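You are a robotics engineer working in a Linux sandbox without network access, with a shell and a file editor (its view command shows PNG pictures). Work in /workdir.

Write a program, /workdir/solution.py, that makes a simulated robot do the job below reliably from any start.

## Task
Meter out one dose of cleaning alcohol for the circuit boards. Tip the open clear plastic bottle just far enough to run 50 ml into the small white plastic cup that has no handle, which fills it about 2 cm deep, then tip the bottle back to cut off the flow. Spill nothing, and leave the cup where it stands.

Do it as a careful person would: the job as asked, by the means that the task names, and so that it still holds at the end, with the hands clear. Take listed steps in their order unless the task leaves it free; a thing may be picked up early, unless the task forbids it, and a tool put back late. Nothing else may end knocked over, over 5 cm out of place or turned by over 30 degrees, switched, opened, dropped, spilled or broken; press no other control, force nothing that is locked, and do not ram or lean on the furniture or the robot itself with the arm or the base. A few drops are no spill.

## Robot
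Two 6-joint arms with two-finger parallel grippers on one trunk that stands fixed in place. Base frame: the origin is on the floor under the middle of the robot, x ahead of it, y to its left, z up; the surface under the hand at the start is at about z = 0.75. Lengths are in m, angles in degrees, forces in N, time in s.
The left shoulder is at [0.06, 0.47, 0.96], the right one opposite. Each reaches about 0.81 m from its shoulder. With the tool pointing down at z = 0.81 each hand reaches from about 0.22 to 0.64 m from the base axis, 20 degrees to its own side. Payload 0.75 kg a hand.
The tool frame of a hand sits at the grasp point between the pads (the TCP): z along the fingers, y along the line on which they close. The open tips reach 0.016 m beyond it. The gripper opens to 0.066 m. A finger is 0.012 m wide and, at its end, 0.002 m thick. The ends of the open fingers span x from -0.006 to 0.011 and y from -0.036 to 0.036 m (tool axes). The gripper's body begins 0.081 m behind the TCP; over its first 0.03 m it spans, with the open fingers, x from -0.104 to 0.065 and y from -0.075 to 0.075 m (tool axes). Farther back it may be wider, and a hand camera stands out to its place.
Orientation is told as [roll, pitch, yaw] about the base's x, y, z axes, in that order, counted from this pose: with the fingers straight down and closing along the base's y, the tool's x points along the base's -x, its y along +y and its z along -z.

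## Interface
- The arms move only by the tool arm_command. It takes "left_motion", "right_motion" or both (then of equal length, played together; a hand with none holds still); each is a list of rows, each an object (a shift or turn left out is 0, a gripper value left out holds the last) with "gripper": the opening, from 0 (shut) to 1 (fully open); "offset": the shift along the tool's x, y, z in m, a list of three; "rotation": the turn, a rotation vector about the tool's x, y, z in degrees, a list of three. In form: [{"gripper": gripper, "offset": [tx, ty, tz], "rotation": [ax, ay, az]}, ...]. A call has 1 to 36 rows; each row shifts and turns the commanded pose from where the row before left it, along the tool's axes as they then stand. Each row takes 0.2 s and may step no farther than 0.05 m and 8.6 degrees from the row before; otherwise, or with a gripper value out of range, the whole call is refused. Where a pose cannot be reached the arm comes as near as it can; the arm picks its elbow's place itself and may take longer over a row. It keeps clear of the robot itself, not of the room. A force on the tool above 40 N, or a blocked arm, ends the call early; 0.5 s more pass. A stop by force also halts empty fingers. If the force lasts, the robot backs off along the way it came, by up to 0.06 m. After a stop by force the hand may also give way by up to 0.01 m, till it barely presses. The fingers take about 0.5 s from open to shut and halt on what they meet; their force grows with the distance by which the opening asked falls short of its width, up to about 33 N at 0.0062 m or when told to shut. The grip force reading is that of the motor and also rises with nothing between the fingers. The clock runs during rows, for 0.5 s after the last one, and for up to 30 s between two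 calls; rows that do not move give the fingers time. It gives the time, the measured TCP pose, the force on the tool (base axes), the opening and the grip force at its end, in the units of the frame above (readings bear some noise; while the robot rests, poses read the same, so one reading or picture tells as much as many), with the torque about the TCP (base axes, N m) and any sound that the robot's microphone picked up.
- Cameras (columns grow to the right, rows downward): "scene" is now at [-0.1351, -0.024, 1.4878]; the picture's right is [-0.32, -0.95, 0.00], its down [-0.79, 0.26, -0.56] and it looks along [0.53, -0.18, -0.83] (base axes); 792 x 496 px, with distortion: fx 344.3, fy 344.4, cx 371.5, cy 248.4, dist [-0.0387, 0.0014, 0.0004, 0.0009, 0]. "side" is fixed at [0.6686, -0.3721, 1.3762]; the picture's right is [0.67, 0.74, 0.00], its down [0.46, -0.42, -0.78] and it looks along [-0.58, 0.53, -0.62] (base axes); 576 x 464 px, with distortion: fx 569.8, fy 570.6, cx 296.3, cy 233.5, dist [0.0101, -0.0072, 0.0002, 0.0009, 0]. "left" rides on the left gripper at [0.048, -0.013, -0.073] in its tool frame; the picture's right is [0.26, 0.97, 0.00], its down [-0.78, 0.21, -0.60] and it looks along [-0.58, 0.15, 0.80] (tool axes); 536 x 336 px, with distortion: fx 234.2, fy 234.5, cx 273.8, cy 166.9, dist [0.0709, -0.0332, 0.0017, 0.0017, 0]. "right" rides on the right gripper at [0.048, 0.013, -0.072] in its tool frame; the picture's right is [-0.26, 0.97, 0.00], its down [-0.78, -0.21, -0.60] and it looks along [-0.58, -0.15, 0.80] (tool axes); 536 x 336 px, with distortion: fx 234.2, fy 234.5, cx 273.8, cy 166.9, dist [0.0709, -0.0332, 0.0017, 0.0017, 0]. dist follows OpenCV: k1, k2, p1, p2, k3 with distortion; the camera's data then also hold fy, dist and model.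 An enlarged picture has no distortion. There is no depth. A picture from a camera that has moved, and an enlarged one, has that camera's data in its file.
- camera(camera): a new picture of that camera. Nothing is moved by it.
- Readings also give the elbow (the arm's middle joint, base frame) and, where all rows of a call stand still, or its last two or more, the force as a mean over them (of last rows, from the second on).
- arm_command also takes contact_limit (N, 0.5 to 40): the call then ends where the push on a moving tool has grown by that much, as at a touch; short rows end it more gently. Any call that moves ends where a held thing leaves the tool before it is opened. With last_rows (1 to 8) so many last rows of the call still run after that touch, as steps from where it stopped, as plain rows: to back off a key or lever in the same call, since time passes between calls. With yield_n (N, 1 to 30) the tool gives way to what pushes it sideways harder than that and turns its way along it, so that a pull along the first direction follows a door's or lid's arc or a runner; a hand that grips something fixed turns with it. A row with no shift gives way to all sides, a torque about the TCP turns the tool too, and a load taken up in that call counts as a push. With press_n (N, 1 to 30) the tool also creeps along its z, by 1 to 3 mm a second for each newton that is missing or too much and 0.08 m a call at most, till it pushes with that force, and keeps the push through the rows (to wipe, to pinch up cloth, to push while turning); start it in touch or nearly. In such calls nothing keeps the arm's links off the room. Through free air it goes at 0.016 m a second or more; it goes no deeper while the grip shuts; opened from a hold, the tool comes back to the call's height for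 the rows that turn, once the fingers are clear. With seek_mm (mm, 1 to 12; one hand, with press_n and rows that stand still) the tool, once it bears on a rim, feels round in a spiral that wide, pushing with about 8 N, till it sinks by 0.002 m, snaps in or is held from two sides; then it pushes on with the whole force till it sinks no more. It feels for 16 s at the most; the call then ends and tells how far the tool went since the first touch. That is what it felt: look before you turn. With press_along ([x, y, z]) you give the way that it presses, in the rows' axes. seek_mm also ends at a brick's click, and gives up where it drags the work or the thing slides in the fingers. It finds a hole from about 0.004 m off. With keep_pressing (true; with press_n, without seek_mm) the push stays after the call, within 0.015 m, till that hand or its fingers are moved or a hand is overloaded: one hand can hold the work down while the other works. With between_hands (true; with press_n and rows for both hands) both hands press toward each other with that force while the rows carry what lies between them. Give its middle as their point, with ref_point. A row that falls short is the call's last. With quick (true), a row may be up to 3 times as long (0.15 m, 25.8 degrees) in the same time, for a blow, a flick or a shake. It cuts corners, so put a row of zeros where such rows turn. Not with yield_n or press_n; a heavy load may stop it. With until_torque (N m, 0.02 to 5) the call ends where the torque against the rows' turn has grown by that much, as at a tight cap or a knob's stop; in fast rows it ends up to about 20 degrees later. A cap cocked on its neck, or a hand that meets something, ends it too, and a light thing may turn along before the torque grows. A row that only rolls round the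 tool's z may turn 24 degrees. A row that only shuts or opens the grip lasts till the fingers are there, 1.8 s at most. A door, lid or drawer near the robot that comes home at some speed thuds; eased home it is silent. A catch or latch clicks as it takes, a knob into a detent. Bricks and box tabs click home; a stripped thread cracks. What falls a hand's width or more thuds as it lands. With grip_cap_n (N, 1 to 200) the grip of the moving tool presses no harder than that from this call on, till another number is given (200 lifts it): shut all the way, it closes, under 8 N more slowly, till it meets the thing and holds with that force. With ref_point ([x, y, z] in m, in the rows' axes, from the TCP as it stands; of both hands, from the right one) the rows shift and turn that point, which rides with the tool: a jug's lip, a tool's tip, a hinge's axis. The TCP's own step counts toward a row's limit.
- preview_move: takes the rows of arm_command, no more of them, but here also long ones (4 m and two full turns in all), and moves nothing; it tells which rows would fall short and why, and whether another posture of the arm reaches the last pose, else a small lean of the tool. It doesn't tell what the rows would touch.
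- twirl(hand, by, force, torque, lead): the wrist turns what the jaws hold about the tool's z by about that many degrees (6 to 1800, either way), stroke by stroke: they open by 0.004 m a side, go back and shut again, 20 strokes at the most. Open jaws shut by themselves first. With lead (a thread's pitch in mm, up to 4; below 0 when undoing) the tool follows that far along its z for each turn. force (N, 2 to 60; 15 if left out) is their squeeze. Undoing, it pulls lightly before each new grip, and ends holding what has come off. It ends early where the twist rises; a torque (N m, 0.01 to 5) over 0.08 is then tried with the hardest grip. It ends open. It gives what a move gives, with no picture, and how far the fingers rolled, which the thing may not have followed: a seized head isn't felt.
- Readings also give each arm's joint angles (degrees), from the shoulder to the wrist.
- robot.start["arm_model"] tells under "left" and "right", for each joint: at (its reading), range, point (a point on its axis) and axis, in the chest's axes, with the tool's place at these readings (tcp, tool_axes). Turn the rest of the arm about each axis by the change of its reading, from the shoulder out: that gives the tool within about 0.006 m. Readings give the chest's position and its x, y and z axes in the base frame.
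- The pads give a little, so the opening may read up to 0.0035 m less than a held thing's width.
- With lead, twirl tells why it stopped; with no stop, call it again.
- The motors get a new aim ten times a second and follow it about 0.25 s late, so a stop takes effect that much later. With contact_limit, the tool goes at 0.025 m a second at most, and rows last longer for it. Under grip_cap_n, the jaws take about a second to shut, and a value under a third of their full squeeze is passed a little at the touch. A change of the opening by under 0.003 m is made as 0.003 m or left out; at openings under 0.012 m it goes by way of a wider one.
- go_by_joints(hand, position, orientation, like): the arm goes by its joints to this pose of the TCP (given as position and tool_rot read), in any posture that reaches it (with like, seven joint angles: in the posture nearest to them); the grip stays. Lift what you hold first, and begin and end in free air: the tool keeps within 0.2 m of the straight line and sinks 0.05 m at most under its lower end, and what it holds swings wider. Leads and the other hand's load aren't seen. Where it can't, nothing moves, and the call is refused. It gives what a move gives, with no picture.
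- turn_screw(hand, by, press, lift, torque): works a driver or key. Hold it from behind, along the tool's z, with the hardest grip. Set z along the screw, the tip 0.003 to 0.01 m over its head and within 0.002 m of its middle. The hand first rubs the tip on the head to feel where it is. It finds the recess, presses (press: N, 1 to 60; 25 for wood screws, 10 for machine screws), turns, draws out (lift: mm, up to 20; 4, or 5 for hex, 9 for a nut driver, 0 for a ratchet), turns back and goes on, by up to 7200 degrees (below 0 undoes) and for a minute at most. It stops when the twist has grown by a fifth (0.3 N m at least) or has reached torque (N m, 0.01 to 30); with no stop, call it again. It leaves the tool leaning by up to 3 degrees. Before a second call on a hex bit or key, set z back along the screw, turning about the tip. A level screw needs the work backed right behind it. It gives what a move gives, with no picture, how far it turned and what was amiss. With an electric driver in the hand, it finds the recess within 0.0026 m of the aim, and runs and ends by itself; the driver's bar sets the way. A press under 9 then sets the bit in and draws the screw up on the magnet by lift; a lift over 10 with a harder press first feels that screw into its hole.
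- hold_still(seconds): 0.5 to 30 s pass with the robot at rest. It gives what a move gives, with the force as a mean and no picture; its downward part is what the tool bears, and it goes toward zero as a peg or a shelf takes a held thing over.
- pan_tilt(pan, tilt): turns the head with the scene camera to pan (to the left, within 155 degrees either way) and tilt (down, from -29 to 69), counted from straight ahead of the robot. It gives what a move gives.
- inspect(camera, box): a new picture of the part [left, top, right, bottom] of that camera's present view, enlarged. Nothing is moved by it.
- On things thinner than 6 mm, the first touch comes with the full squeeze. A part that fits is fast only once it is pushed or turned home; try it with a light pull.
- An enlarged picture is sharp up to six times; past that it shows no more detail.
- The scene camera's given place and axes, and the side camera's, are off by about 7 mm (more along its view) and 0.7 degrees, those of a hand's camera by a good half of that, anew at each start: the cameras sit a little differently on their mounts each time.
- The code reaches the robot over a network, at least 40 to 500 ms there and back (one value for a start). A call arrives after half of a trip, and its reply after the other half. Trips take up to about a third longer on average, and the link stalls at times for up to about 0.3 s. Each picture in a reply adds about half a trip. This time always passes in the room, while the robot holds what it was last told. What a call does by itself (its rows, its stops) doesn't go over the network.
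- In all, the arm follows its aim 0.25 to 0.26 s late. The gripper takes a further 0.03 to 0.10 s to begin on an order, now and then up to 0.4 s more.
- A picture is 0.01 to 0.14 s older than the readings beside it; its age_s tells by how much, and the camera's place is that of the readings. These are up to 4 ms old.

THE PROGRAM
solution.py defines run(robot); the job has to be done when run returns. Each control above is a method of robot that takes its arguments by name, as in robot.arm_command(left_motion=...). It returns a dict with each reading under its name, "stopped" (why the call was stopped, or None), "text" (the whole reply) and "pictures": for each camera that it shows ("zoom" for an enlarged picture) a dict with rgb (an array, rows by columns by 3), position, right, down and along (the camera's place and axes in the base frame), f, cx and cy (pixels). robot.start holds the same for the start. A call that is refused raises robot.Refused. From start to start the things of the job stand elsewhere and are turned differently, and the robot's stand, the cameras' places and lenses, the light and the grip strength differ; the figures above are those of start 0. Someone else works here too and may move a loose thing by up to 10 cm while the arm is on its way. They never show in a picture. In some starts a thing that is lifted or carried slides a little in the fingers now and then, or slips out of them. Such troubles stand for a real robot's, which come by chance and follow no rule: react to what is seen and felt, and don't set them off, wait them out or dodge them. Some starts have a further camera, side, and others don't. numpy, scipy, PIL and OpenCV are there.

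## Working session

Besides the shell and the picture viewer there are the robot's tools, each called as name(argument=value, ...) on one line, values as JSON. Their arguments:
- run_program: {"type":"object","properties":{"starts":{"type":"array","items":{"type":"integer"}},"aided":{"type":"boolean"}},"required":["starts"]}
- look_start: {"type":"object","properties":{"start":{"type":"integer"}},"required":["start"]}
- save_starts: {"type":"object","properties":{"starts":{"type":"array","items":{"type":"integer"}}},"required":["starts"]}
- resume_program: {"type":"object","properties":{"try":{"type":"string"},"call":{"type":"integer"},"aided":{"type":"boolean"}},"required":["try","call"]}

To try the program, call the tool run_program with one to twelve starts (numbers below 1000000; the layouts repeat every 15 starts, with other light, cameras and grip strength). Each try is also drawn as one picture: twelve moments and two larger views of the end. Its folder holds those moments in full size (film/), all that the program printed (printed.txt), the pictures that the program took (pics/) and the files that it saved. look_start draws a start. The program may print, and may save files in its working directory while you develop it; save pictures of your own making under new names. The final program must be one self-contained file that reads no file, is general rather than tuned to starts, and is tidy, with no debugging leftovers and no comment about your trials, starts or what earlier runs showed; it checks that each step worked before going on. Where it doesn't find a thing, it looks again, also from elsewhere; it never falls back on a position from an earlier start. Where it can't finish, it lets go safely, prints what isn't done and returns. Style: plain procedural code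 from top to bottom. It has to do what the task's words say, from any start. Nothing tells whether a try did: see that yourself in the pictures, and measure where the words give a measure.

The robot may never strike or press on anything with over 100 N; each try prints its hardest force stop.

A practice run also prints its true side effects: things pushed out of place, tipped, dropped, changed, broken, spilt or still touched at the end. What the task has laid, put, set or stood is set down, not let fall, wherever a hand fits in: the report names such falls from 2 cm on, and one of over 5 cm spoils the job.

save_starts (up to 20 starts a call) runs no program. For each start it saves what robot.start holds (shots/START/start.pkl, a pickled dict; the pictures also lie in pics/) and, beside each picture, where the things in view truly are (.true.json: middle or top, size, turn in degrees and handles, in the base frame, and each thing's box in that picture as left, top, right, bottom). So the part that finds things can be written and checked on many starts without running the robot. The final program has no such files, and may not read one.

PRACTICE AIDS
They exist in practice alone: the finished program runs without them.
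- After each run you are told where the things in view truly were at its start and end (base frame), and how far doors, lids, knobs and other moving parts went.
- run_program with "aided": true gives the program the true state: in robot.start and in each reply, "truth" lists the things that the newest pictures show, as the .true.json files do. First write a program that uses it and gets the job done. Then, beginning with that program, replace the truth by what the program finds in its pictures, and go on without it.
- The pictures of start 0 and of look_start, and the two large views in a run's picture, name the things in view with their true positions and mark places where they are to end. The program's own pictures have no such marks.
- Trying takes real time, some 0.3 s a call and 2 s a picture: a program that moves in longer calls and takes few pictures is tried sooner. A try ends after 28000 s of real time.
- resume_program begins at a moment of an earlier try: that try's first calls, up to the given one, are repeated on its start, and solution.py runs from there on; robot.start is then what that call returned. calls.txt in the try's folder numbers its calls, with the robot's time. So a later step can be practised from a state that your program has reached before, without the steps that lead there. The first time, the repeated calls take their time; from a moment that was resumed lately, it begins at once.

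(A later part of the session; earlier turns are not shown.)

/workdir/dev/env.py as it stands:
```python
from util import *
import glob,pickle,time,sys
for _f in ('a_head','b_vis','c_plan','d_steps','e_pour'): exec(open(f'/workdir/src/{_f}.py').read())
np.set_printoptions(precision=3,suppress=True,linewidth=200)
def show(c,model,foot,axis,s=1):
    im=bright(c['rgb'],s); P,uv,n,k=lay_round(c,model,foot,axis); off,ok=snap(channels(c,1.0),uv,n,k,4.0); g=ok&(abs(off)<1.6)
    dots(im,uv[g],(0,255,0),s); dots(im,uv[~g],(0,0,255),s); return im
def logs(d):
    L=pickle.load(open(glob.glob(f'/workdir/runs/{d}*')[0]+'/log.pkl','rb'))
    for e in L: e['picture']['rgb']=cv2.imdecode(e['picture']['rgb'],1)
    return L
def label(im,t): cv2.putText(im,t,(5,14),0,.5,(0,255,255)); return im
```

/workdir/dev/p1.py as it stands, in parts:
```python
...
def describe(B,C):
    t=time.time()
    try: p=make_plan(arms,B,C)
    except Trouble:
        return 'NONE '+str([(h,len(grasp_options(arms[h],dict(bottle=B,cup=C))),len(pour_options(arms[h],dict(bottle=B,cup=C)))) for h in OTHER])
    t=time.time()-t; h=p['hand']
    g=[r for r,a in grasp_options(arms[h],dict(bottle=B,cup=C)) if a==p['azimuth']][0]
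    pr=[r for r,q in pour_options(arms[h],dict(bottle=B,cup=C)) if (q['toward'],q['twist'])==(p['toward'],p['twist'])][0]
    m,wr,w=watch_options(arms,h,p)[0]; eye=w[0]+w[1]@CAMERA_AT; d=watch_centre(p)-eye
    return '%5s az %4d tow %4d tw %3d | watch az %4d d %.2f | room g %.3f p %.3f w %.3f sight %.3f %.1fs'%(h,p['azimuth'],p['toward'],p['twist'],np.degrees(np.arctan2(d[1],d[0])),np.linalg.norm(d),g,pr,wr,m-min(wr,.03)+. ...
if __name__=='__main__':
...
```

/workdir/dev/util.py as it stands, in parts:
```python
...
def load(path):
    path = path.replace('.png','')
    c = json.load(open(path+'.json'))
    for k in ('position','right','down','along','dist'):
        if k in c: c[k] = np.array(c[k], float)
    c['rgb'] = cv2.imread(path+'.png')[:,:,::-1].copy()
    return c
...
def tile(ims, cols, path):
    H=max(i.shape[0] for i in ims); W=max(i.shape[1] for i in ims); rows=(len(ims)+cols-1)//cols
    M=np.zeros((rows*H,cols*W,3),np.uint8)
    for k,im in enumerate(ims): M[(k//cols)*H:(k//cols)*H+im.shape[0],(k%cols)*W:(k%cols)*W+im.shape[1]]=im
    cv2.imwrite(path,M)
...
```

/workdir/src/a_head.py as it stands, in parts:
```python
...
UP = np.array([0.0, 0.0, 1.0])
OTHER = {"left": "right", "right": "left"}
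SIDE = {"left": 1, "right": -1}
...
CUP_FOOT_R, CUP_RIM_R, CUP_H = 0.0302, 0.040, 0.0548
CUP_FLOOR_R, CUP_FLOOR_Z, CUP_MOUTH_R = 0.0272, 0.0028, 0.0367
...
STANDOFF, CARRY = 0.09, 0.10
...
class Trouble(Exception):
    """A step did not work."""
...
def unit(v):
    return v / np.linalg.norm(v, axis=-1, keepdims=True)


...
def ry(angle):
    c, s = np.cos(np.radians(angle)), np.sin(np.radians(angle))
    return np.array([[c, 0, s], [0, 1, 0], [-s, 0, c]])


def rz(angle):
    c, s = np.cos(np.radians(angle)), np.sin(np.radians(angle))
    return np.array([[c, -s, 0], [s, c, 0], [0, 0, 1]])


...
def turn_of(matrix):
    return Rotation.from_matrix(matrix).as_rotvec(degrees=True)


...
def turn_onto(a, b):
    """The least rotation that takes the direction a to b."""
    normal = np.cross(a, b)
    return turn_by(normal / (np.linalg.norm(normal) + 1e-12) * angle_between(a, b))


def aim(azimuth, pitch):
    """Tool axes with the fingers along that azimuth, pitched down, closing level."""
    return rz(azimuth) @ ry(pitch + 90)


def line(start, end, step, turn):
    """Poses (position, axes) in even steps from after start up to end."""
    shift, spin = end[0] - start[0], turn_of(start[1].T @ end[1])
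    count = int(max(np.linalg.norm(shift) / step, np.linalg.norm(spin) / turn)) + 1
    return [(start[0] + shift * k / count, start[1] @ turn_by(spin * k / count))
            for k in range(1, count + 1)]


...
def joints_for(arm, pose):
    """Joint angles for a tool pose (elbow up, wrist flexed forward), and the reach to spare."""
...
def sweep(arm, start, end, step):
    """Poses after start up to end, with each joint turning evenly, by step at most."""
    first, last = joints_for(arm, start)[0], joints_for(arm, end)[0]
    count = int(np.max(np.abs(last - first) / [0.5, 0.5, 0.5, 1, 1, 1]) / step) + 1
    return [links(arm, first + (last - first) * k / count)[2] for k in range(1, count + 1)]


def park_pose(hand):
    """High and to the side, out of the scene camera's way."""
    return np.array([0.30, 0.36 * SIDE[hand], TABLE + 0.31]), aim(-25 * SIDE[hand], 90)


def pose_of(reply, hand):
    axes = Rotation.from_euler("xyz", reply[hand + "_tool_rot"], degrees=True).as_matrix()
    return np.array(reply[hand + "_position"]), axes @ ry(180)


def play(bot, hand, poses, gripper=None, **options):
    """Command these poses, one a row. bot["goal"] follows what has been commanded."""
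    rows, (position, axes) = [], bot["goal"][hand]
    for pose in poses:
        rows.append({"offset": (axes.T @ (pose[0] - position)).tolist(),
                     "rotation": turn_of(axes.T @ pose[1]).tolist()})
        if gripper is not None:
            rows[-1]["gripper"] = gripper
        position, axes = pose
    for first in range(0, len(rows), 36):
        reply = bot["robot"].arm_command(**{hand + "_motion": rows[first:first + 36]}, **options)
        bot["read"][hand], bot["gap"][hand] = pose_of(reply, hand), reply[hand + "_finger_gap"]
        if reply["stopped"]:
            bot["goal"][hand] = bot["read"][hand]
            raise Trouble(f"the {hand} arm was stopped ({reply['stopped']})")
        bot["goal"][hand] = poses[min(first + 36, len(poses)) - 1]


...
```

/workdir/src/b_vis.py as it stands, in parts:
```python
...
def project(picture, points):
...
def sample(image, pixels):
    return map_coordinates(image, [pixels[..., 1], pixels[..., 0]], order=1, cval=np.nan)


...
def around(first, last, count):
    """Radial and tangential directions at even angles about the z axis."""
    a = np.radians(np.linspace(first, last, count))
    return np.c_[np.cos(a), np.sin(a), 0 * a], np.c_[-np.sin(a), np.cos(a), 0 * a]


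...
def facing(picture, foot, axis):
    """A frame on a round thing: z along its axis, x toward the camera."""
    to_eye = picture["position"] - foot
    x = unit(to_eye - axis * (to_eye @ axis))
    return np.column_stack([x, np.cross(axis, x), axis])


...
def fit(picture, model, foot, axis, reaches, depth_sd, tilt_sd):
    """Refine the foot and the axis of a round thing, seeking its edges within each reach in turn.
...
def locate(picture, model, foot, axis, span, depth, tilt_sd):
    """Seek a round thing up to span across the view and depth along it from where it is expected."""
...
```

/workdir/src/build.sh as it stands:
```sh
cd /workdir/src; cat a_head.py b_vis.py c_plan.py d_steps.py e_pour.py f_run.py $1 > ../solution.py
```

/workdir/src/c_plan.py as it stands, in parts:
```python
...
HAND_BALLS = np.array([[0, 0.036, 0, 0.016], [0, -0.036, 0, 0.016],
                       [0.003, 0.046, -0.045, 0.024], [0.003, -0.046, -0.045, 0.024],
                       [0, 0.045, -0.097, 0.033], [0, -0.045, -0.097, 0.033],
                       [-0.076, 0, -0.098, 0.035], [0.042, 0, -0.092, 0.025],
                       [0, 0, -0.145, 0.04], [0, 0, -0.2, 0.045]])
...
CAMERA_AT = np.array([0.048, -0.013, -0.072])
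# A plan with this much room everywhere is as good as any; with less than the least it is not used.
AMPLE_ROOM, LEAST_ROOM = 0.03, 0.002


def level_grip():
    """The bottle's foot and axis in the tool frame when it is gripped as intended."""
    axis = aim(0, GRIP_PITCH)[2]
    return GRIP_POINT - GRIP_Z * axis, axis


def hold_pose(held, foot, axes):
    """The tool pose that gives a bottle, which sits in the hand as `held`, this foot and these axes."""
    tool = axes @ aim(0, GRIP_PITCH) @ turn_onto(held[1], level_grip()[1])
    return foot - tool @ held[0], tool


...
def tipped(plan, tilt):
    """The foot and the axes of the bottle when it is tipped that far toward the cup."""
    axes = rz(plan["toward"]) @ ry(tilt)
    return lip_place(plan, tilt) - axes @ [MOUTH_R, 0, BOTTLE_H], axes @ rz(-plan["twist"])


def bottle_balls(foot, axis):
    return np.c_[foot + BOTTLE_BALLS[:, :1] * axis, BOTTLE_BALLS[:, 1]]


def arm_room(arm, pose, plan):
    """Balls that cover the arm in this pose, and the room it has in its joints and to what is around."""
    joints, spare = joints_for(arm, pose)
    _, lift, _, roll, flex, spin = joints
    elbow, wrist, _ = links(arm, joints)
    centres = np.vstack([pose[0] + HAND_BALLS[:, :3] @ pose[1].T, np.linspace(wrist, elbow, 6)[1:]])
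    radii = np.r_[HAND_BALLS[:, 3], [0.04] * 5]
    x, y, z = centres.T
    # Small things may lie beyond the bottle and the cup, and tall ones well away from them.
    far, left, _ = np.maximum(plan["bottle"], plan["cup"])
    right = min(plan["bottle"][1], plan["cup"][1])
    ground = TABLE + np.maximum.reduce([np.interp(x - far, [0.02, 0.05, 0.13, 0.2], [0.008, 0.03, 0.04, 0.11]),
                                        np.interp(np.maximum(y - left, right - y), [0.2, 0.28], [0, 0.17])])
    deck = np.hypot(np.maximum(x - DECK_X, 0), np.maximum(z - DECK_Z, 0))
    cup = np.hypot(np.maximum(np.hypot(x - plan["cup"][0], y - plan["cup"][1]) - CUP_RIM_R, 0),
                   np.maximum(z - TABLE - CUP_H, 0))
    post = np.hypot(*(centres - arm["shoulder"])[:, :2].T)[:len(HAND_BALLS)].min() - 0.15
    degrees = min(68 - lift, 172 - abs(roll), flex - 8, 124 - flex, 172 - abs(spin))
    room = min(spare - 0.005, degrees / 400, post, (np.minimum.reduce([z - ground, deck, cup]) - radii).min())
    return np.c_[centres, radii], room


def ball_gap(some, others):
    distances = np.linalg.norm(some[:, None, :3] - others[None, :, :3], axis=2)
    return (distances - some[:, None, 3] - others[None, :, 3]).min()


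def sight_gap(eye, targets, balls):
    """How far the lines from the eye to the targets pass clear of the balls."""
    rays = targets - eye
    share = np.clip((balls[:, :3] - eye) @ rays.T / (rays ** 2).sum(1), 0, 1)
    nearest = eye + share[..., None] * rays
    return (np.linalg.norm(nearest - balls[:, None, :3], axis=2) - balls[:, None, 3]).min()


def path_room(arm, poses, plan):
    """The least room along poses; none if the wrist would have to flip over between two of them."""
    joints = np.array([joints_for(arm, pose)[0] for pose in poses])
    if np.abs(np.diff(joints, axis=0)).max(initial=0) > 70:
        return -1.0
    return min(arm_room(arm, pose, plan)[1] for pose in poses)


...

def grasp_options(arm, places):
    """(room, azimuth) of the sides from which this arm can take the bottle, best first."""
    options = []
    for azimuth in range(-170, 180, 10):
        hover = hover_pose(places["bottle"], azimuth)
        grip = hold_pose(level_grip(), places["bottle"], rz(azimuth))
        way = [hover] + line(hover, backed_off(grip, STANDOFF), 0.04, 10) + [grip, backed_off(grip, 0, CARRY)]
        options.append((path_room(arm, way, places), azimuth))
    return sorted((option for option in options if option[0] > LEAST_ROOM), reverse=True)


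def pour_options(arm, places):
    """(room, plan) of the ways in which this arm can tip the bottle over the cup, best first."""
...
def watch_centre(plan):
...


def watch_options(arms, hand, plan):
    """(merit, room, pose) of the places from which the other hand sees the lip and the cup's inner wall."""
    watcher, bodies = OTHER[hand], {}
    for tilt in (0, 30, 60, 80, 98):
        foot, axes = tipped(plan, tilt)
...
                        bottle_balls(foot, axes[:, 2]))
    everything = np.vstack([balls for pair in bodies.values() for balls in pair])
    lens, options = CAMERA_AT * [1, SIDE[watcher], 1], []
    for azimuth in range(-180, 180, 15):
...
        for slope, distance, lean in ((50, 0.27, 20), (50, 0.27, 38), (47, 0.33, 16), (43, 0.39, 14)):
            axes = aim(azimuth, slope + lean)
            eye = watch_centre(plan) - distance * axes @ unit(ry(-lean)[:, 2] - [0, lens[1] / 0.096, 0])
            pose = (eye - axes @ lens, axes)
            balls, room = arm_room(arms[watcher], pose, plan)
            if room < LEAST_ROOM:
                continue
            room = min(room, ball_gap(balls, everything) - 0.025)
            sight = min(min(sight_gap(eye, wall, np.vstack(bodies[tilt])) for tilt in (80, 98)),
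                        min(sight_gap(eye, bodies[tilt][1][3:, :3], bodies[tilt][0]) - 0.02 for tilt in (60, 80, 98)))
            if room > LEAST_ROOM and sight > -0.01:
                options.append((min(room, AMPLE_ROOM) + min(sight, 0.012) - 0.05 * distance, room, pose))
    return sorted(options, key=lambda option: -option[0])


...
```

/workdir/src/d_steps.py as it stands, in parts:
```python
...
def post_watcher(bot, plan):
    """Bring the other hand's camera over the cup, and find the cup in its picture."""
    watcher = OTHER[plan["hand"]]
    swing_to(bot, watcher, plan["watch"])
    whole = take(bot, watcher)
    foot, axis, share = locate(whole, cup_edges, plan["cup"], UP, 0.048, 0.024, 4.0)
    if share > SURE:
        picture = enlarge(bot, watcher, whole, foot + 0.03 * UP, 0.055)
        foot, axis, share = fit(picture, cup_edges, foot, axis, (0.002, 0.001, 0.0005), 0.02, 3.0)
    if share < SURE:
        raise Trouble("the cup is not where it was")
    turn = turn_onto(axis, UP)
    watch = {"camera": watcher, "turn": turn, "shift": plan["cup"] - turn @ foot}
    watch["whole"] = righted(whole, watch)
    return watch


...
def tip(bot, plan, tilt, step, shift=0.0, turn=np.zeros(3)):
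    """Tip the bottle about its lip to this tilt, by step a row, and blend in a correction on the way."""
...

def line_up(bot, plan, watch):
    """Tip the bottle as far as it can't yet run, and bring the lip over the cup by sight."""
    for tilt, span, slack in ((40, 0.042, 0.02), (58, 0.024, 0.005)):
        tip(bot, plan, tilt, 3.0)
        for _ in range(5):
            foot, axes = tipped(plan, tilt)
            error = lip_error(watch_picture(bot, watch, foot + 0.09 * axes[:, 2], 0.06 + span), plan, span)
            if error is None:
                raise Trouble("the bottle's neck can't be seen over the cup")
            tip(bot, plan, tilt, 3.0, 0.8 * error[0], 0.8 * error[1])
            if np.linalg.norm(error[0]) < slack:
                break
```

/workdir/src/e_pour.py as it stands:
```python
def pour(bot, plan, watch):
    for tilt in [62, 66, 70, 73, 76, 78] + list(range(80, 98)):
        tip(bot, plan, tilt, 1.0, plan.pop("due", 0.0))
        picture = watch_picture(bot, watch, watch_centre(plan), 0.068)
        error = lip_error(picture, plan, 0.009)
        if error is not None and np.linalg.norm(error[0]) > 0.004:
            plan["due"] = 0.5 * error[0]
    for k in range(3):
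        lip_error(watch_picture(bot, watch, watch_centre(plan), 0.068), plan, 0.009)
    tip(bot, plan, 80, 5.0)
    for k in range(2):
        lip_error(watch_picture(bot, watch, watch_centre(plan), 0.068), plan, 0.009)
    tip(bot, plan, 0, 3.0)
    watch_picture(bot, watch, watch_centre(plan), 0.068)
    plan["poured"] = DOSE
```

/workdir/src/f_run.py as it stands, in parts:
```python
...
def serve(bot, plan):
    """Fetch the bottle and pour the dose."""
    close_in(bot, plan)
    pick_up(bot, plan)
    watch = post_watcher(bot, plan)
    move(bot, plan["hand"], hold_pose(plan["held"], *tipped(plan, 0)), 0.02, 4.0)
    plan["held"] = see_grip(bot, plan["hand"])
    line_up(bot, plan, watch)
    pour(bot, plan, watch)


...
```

View /tmp/m.png

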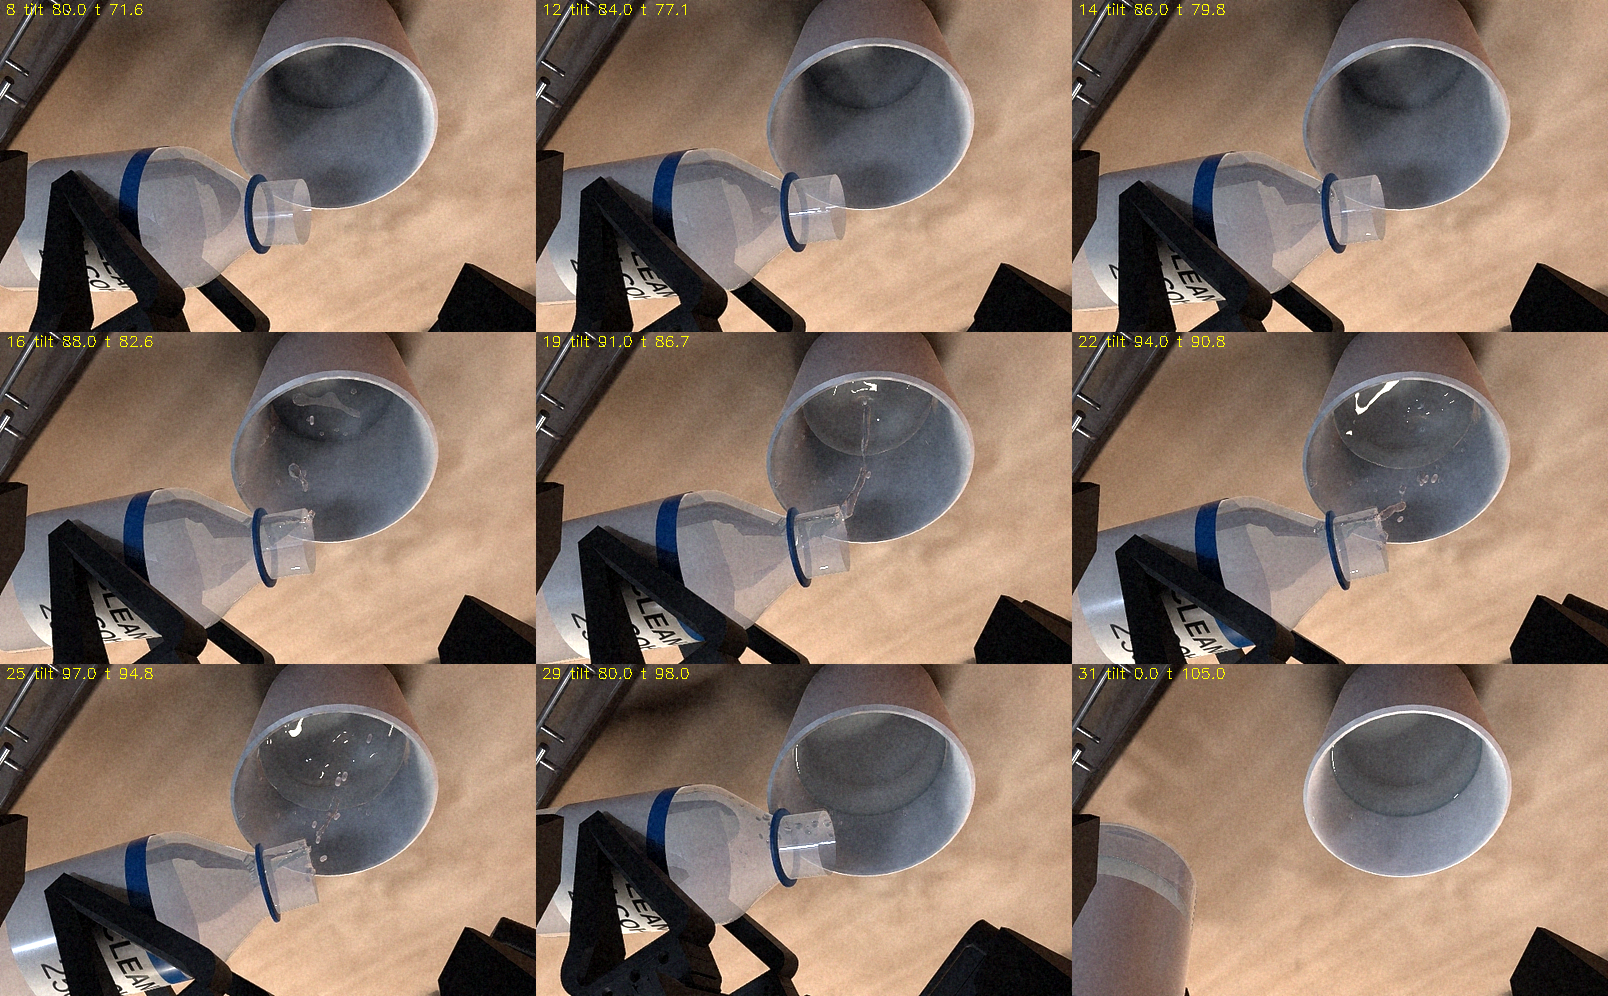

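```bash
cd /workdir/dev; cat > u1.py <<'E'
exec(open("env.py").read())
def unwrap(c,foot,z,ang,blur=0.7):
    F=facing(c,foot,UP); r=CUP_FLOOR_R+(z-CUP_FLOOR_Z)*(CUP_MOUTH_R-CUP_FLOOR_R)/(CUP_H-CUP_FLOOR_Z)
    a=np.radians(ang); X=np.stack([r[:,None]*np.cos(a),r[:,None]*np.sin(a),z[:,None]+0*a],-1)
    uv=project(c,foot+X@F.T); rgb=cv2.GaussianBlur(c['rgb'].astype(np.float32),(0,0),blur); return np.stack([sample(rgb[...,k],uv) for k in range(3)],-1)
if __name__=='__main__':
  L=logs(sys.argv[1]); ims=[]
  for k in map(int,sys.argv[2].split(',')):
    e=L[k]; c=e['picture']; z=np.arange(0.040,-0.003,-0.0002); U=np.nan_to_num(unwrap(c,e['plan']['cup'],z,np.linspace(110,250,330)))
    lo,hi=np.percentile(U[:,50:-50],[1,99]); im=np.ascontiguousarray(np.clip((U[...,::-1]-lo)/(hi-lo)*230+15,0,255).astype(np.uint8))
    for h in (0,0.01,0.02,0.03): y=int(round((0.040-h)/0.0002)); cv2.line(im,(0,y),(10,y),(0,255,0),1)
    ims.append(label(im,'%d %.1f t%.1f %d-%d'%(k,e['plan']['tilt'],e['time'],lo,hi)))
  tile(ims,5,'/tmp/m.png')
E
python3 u1.py 010_start5 8,14,15,16,17,18,19,20,21,22,23,24,25,26,27,28,29,30,31; cat > c1.py <<'E'
exec(open("env.py").read())
ims=[]
for f,C in (('010_start0/pics/038_zoom',(.35,.078)),('010_start5/pics/038_zoom',(.312,-.051))):
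    c=load('../runs/'+f); foot,axis,s=locate(c,cup_edges,np.r_[C,.75],UP,0.04,0.024,4.0); foot,axis,s=fit(c,cup_edges,foot,axis,(0.002,0.001,0.0005),0.02,3.0); print(foot,axis,s); ims.append(show(c,cup_edges,foot,axis,2))
tile(ims,2,'/tmp/m2.png')
E
python3 c1.py
```

```text
[0.345 0.071 0.746] [0.056 0.008 0.998] 0.8870967741935484
[ 0.31  -0.044  0.745] [0.027 0.004 1.   ] 0.8790322580645161
```

View /tmp/m.png

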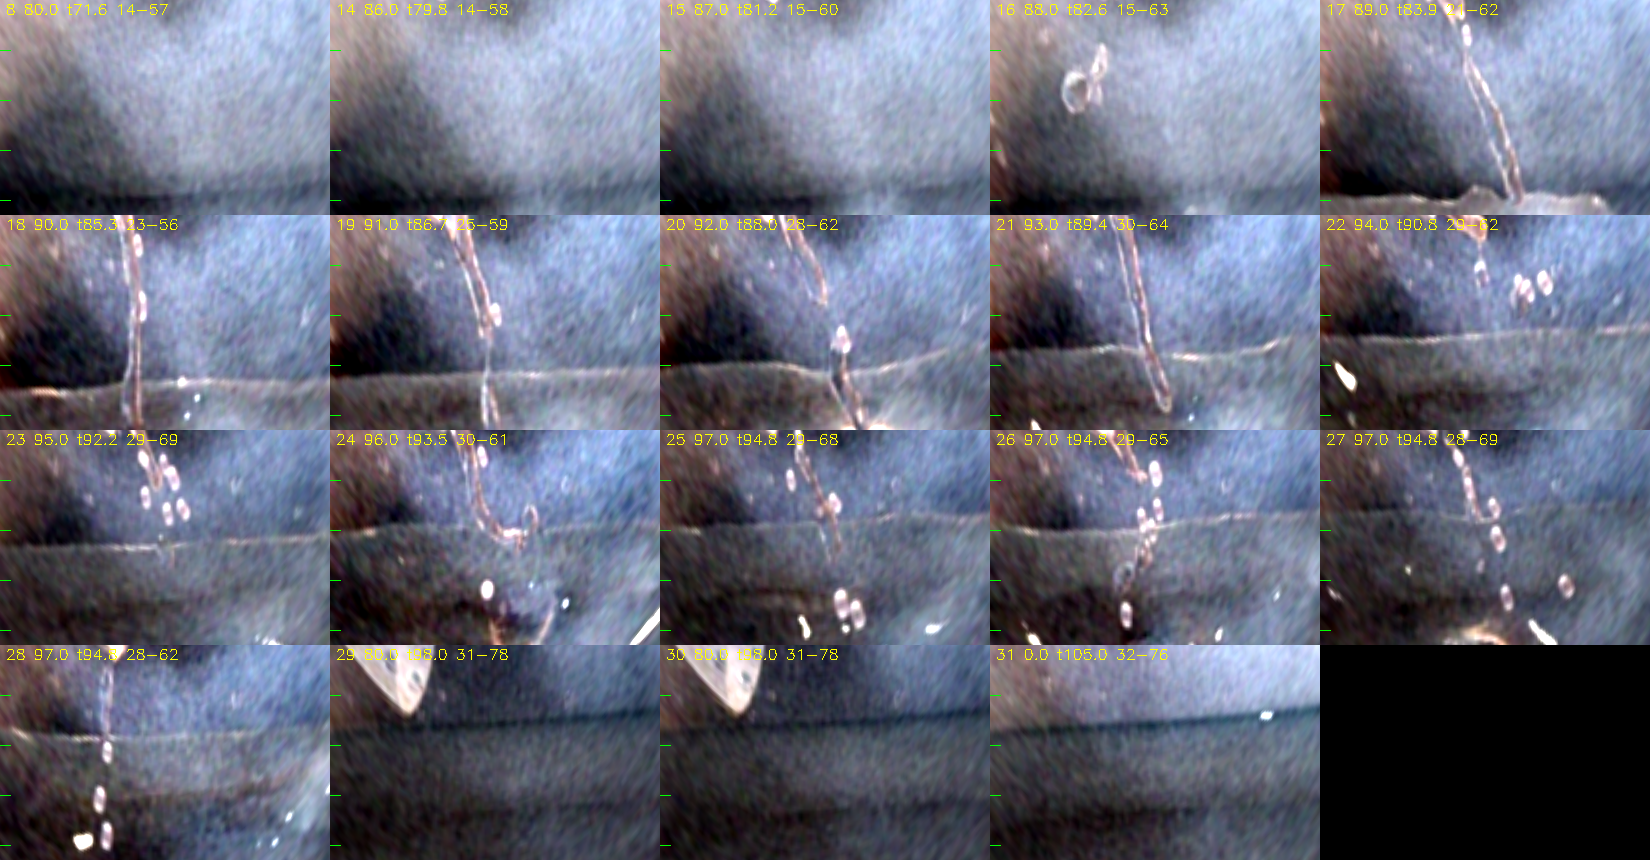

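View /tmp/m2.png

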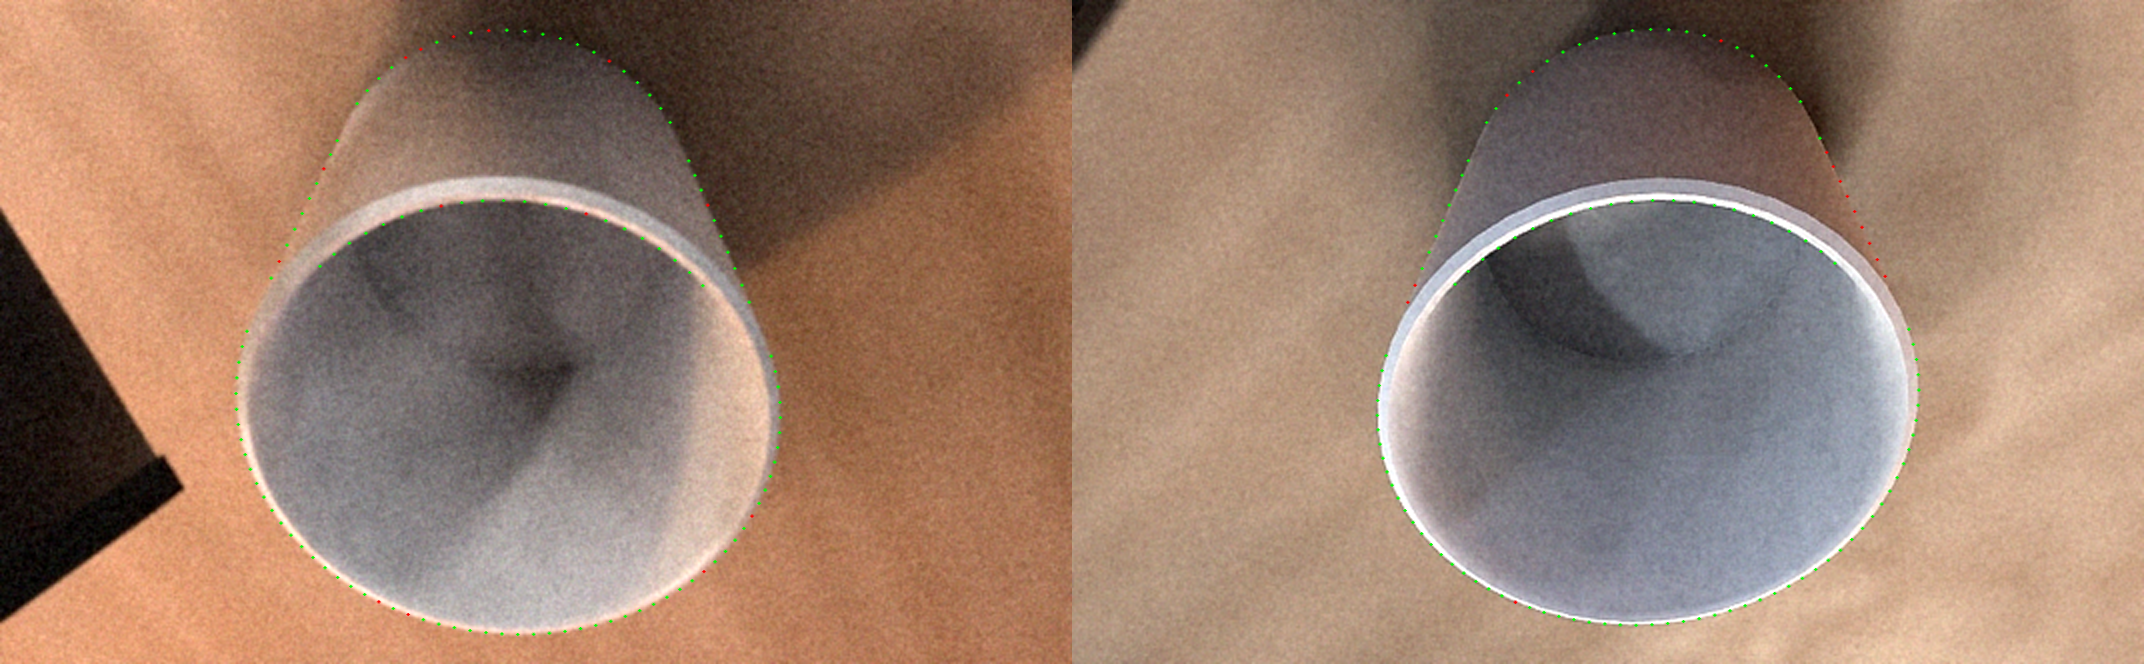

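```bash
cd /workdir/dev; cat > c2.py <<'E'
exec(open("env.py").read())
L=logs('010_start5'); C=L[0]['plan']['cup']
for k in (2,3,5,8,14,20,25,29,31):
    c=L[k]['picture']; f,a,s=fit(c,cup_edges,C,UP,(0.005,0.003,0.002,0.001,0.0005),0.02,3.0); print(k,(f+0.03*a-C-0.03*UP)*1000,turn_of(turn_onto(UP,a)),round(s,2),c['position'],c['along'])
E
python3 c2.py
cd ../src; python3 - <<'E'
s=open('a_head.py').read()
s=s.replace('''        bot["read"][hand], bot["gap"][hand] = pose_of(reply, hand), reply[hand + "_finger_gap"]
        if reply["stopped"]:
            bot["goal"][hand] = bot["read"][hand]
''','''        bot["read"] = {each: pose_of(reply, each) for each in OTHER}
        bot["gap"][hand] = reply[hand + "_finger_gap"]
        if reply["stopped"]:
            bot["goal"] = dict(bot["read"])
''')
open('a_head.py','w').write(s)
s=open('c_plan.py').read()
s=s.replace('''np.linspace(wrist, elbow, 6)[1:]])
    radii = np.r_[HAND_BALLS[:, 3], [0.04] * 5]''','''np.linspace(wrist, elbow, 7)[1:],
                         np.linspace(elbow, arm["shoulder"], 6)[1:3]])
    radii = np.r_[HAND_BALLS[:, 3], [0.042] * 8]''')
s=s.replace('''def path_room(arm, poses, plan):
    """The least room along poses; none if the wrist would have to flip over between two of them."""''','''def path_room(arm, poses, plan, other=None):
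    """The least room along poses, also to the balls of the other arm; none if the wrist would flip over."""''')
s=s.replace('''    return min(arm_room(arm, pose, plan)[1] for pose in poses)
''','''    rooms = [arm_room(arm, pose, plan) for pose in poses]
    return min(room if other is None else min(room, ball_gap(balls, other) - ARM_GAP) for balls, room in rooms)
''')
s=s.replace("AMPLE_ROOM, LEAST_ROOM = 0.03, 0.002\n","AMPLE_ROOM, LEAST_ROOM = 0.03, 0.002\n# The arms keep this much farther from each other.\nARM_GAP = 0.03\n")
s=s.replace("def grasp_options(arm, places):","def grasp_options(arm, places, other):").replace("path_room(arm, way, places)","path_room(arm, way, places, other)")
a=s.index('def watch_options'); 
s=s[:a]+'''def best_watch(arms, hand, plan):
    """(merit, pose) of the best place for the other hand's camera to see the lip and the cup's inner wall."""
    watcher, bodies = OTHER[hand], {}
    for tilt in (0, 30, 60, 80, 98):
        foot, axes = tipped(plan, tilt)
        bodies[tilt] = (arm_room(arms[hand], hold_pose(level_grip(), foot, axes), plan)[0],
                        bottle_balls(foot, axes[:, 2]))
    everything = np.vstack([balls for pair in bodies.values() for balls in pair])
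    lens, options = CAMERA_AT * [1, SIDE[watcher], 1], []
    for azimuth in range(-180, 180, 15):
        wall = plan["cup"] + 0.03 * around(azimuth - 35, azimuth + 35, 3)[0] + 0.02 * UP
        for slope, distance, lean in ((50, 0.27, 20), (50, 0.27, 38), (47, 0.33, 16), (43, 0.39, 14)):
            axes = aim(azimuth, slope + lean)
            eye = watch_centre(plan) - distance * axes @ unit(ry(-lean)[:, 2] - [0, lens[1] / 0.096, 0])
            pose = (eye - axes @ lens, axes)
            if joints_for(arms[watcher], pose)[1] < LEAST_ROOM:
                continue
            room = path_room(arms[watcher], [pose], plan, everything)
            sight = min([sight_gap(eye, wall, np.vstack(bodies[tilt])) for tilt in (80, 98)]
                        + [sight_gap(eye, bodies[tilt][1][3:, :3], bodies[tilt][0]) - 0.02 for tilt in (60, 80, 98)])
            if room > LEAST_ROOM and sight > -0.01:
                options.append((min(room, AMPLE_ROOM) + min(sight, 0.012) - 0.05 * distance, pose))
    for merit, pose in sorted(options, key=lambda option: -option[0])[:4]:
        way = sweep(arms[watcher], park_pose(watcher), pose, 10.0)
        if path_room(arms[watcher], way, plan, np.vstack(bodies[0])) > LEAST_ROOM:
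            return merit, pose
    return -np.inf, None


def make_plan(arms, bottle, cup):
    """Choose the hand, the side it grips from, the way it pours, and where the other hand watches from."""
    best, best_merit, places = None, -np.inf, {"bottle": bottle, "cup": cup}
    for hand in ("right", "left"):
        parked = arm_room(arms[OTHER[hand]], park_pose(OTHER[hand]), places)[0]
        grasps = grasp_options(arms[hand], places, parked)[:6]
        for pour_room, plan in pour_options(arms[hand], places)[:30] if grasps else []:
            watch_merit, watch = best_watch(arms, hand, plan)
            ready = hold_pose(level_grip(), *tipped(plan, 0))
            for grasp_room, azimuth in grasps:
                merit = watch_merit + 1.5 * min(pour_room, AMPLE_ROOM) + min(grasp_room, AMPLE_ROOM)
                if merit <= best_merit:
                    break
                lifted = hold_pose(level_grip(), bottle + CARRY * UP, rz(azimuth))
                if path_room(arms[hand], [lifted] + line(lifted, ready, 0.04, 10), plan, parked) > LEAST_ROOM:
                    best, best_merit = dict(plan, hand=hand, azimuth=azimuth, watch=watch), merit
    if best is None:
        raise Trouble("no hand can reach both the bottle and the cup")
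    return best


'''
open('c_plan.py','w').write(s)
s=open('d_steps.py').read()
s=s.replace("(0.002, 0.001, 0.0005), 0.02, 3.0)","(0.006, 0.004, 0.002, 0.001, 0.0005), 0.02, 4.0)")
open('d_steps.py','w').write(s)
s=open('f_run.py').read()
s=s.replace('''    watch = post_watcher(bot, plan)
''','').replace('''    line_up(bot''','''    watch = post_watcher(bot, plan)
    line_up(bot''')
open('f_run.py','w').write(s)
s=open('e_pour.py').read().replace("tip(bot, plan, 80, 5.0)","tip(bot, plan, 80, 5.0, 0.012 * UP)"); open('e_pour.py','w').write(s)
s=open('../dev/p1.py').read()
s=s.replace("grasp_options(arms[h],dict(bottle=B,cup=C))","grasp_options(arms[h],dict(bottle=B,cup=C),arm_room(arms[OTHER[h]],park_pose(OTHER[h]),dict(bottle=B,cup=C))[0])")
s=s.replace("m,wr,w=watch_options(arms,h,p)[0];","m,w=best_watch(arms,h,p); wr=path_room(arms[OTHER[h]],sweep(arms[OTHER[h]],park_pose(OTHER[h]),w,10.0),p,arm_room(arms[h],hold_pose(level_grip(),*tipped(p,0)),p)[0]);").replace("m-min(wr,.03)+.05*np.linalg.norm(d)","m+.05*np.linalg.norm(d)").replace("sight %","merit %")
open('../dev/p1.py','w').write(s)
E
sh build.sh dbg.py; cd ../dev; python3 p1.py
```

```text
2 [-1.902  2.53   3.544] [1.297 0.441 0.   ] 0.78 [0.18  0.058 1.03 ] [ 0.559 -0.621 -0.549]
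3 [-1.789  2.541  3.131] [1.47  0.572 0.   ] 0.86 [0.18  0.058 1.03 ] [ 0.559 -0.621 -0.549]
5 [-1.79   2.531  3.121] [1.518 0.587 0.   ] 0.79 [0.18  0.057 1.03 ] [ 0.559 -0.621 -0.549]
8 [-1.585  2.341  2.947] [1.457 0.621 0.   ] 0.81 [0.18  0.057 1.029] [ 0.559 -0.621 -0.549]
14 [-1.469  2.378  2.973] [1.476 0.452 0.   ] 0.8 [0.18  0.057 1.029] [ 0.559 -0.621 -0.55 ]
20 [-1.85   2.39   2.985] [1.504 0.57  0.   ] 0.74 [0.18  0.057 1.028] [ 0.559 -0.62  -0.551]
25 [-1.578  2.161  2.767] [1.363 0.585 0.   ] 0.76 [0.18  0.057 1.028] [ 0.559 -0.62  -0.551]
29 [-1.36   2.518  2.448] [1.549 0.72  0.   ] 0.8 [0.18  0.057 1.028] [ 0.559 -0.62  -0.551]
31 [-1.286  2.533  3.297] [1.121 0.124 0.   ] 0.88 [0.18  0.057 1.028] [ 0.559 -0.619 -0.552]
0 (0.4, -0.102, 0.35, 0.078) right az   70 tow  120 tw  30 | watch az -138 d 0.27 | room g 0.024 p 0.035 w 0.033 merit 0.038 2.5s
1 (0.298, -0.096, 0.377, 0.072)  left az  -90 tow  -45 tw  30 | watch az   71 d 0.27 | room g 0.026 p 0.035 w 0.080 merit 0.040 2.8s
2 (0.447, -0.116, 0.285, 0.119)  left az  -70 tow  -90 tw  30 | watch az   25 d 0.33 | room g 0.021 p 0.035 w 0.034 merit 0.040 2.3s
3 (0.361, -0.04, 0.449, 0.135)  left az  -80 tow  -45 tw  30 | watch az   70 d 0.33 | room g 0.026 p 0.034 w 0.062 merit 0.040 1.5s
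4 (0.365, 0.036, 0.437, 0.157)  left az  -70 tow  -45 tw  30 | watch az   70 d 0.33 | room g 0.015 p 0.035 w 0.052 merit 0.040 1.2s
5 (0.473, -0.258, 0.312, -0.051) right az   60 tow   75 tw -30 | watch az  -33 d 0.27 | room g 0.026 p 0.031 w 0.080 merit 0.040 1.3s
6 (0.241, -0.202, 0.283, 0.118)  left az -110 tow  -75 tw  30 | watch az   40 d 0.33 | room g 0.009 p 0.035 w 0.084 merit 0.040 0.9s
7 (0.487, -0.14, 0.46, 0.114) right az   10 tow  -30 tw -60 | watch az -123 d 0.27 | room g 0.026 p 0.016 w 0.038 merit 0.041 1.3s
8 (0.312, -0.113, 0.299, 0.157)  left az  -90 tow  -75 tw  30 | watch az   40 d 0.33 | room g 0.023 p 0.035 w 0.048 merit 0.040 1.1s
9 (0.391, -0.042, 0.278, 0.11) right az   70 tow  135 tw  30 | watch az -123 d 0.27 | room g 0.023 p 0.035 w 0.062 merit 0.038 1.7s
10 (0.47, -0.149, 0.487, 0.184)  left az  -70 tow  -30 tw  30 | watch az   84 d 0.39 | room g 0.005 p 0.035 w 0.033 merit 0.041 1.0s
11 (0.451, -0.111, 0.408, 0.027) right az   20 tow    0 tw -30 | watch az -108 d 0.27 | room g 0.026 p 0.035 w 0.080 merit 0.040 2.2s
12 (0.438, -0.015, 0.446, 0.172)  left az  -70 tow  -45 tw  30 | watch az   70 d 0.33 | room g 0.026 p 0.035 w 0.036 merit 0.040 1.0s
13 (0.477, -0.215, 0.307, 0.006) right az   60 tow  135 tw  30 | watch az -123 d 0.27 | room g 0.026 p 0.035 w 0.062 merit 0.038 1.4s
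14 (0.293, -0.142, 0.459, 0.107)  left az  -90 tow  -30 tw  30 | watch az   85 d 0.33 | room g 0.026 p 0.035 w 0.057 merit 0.040 1.3s
```

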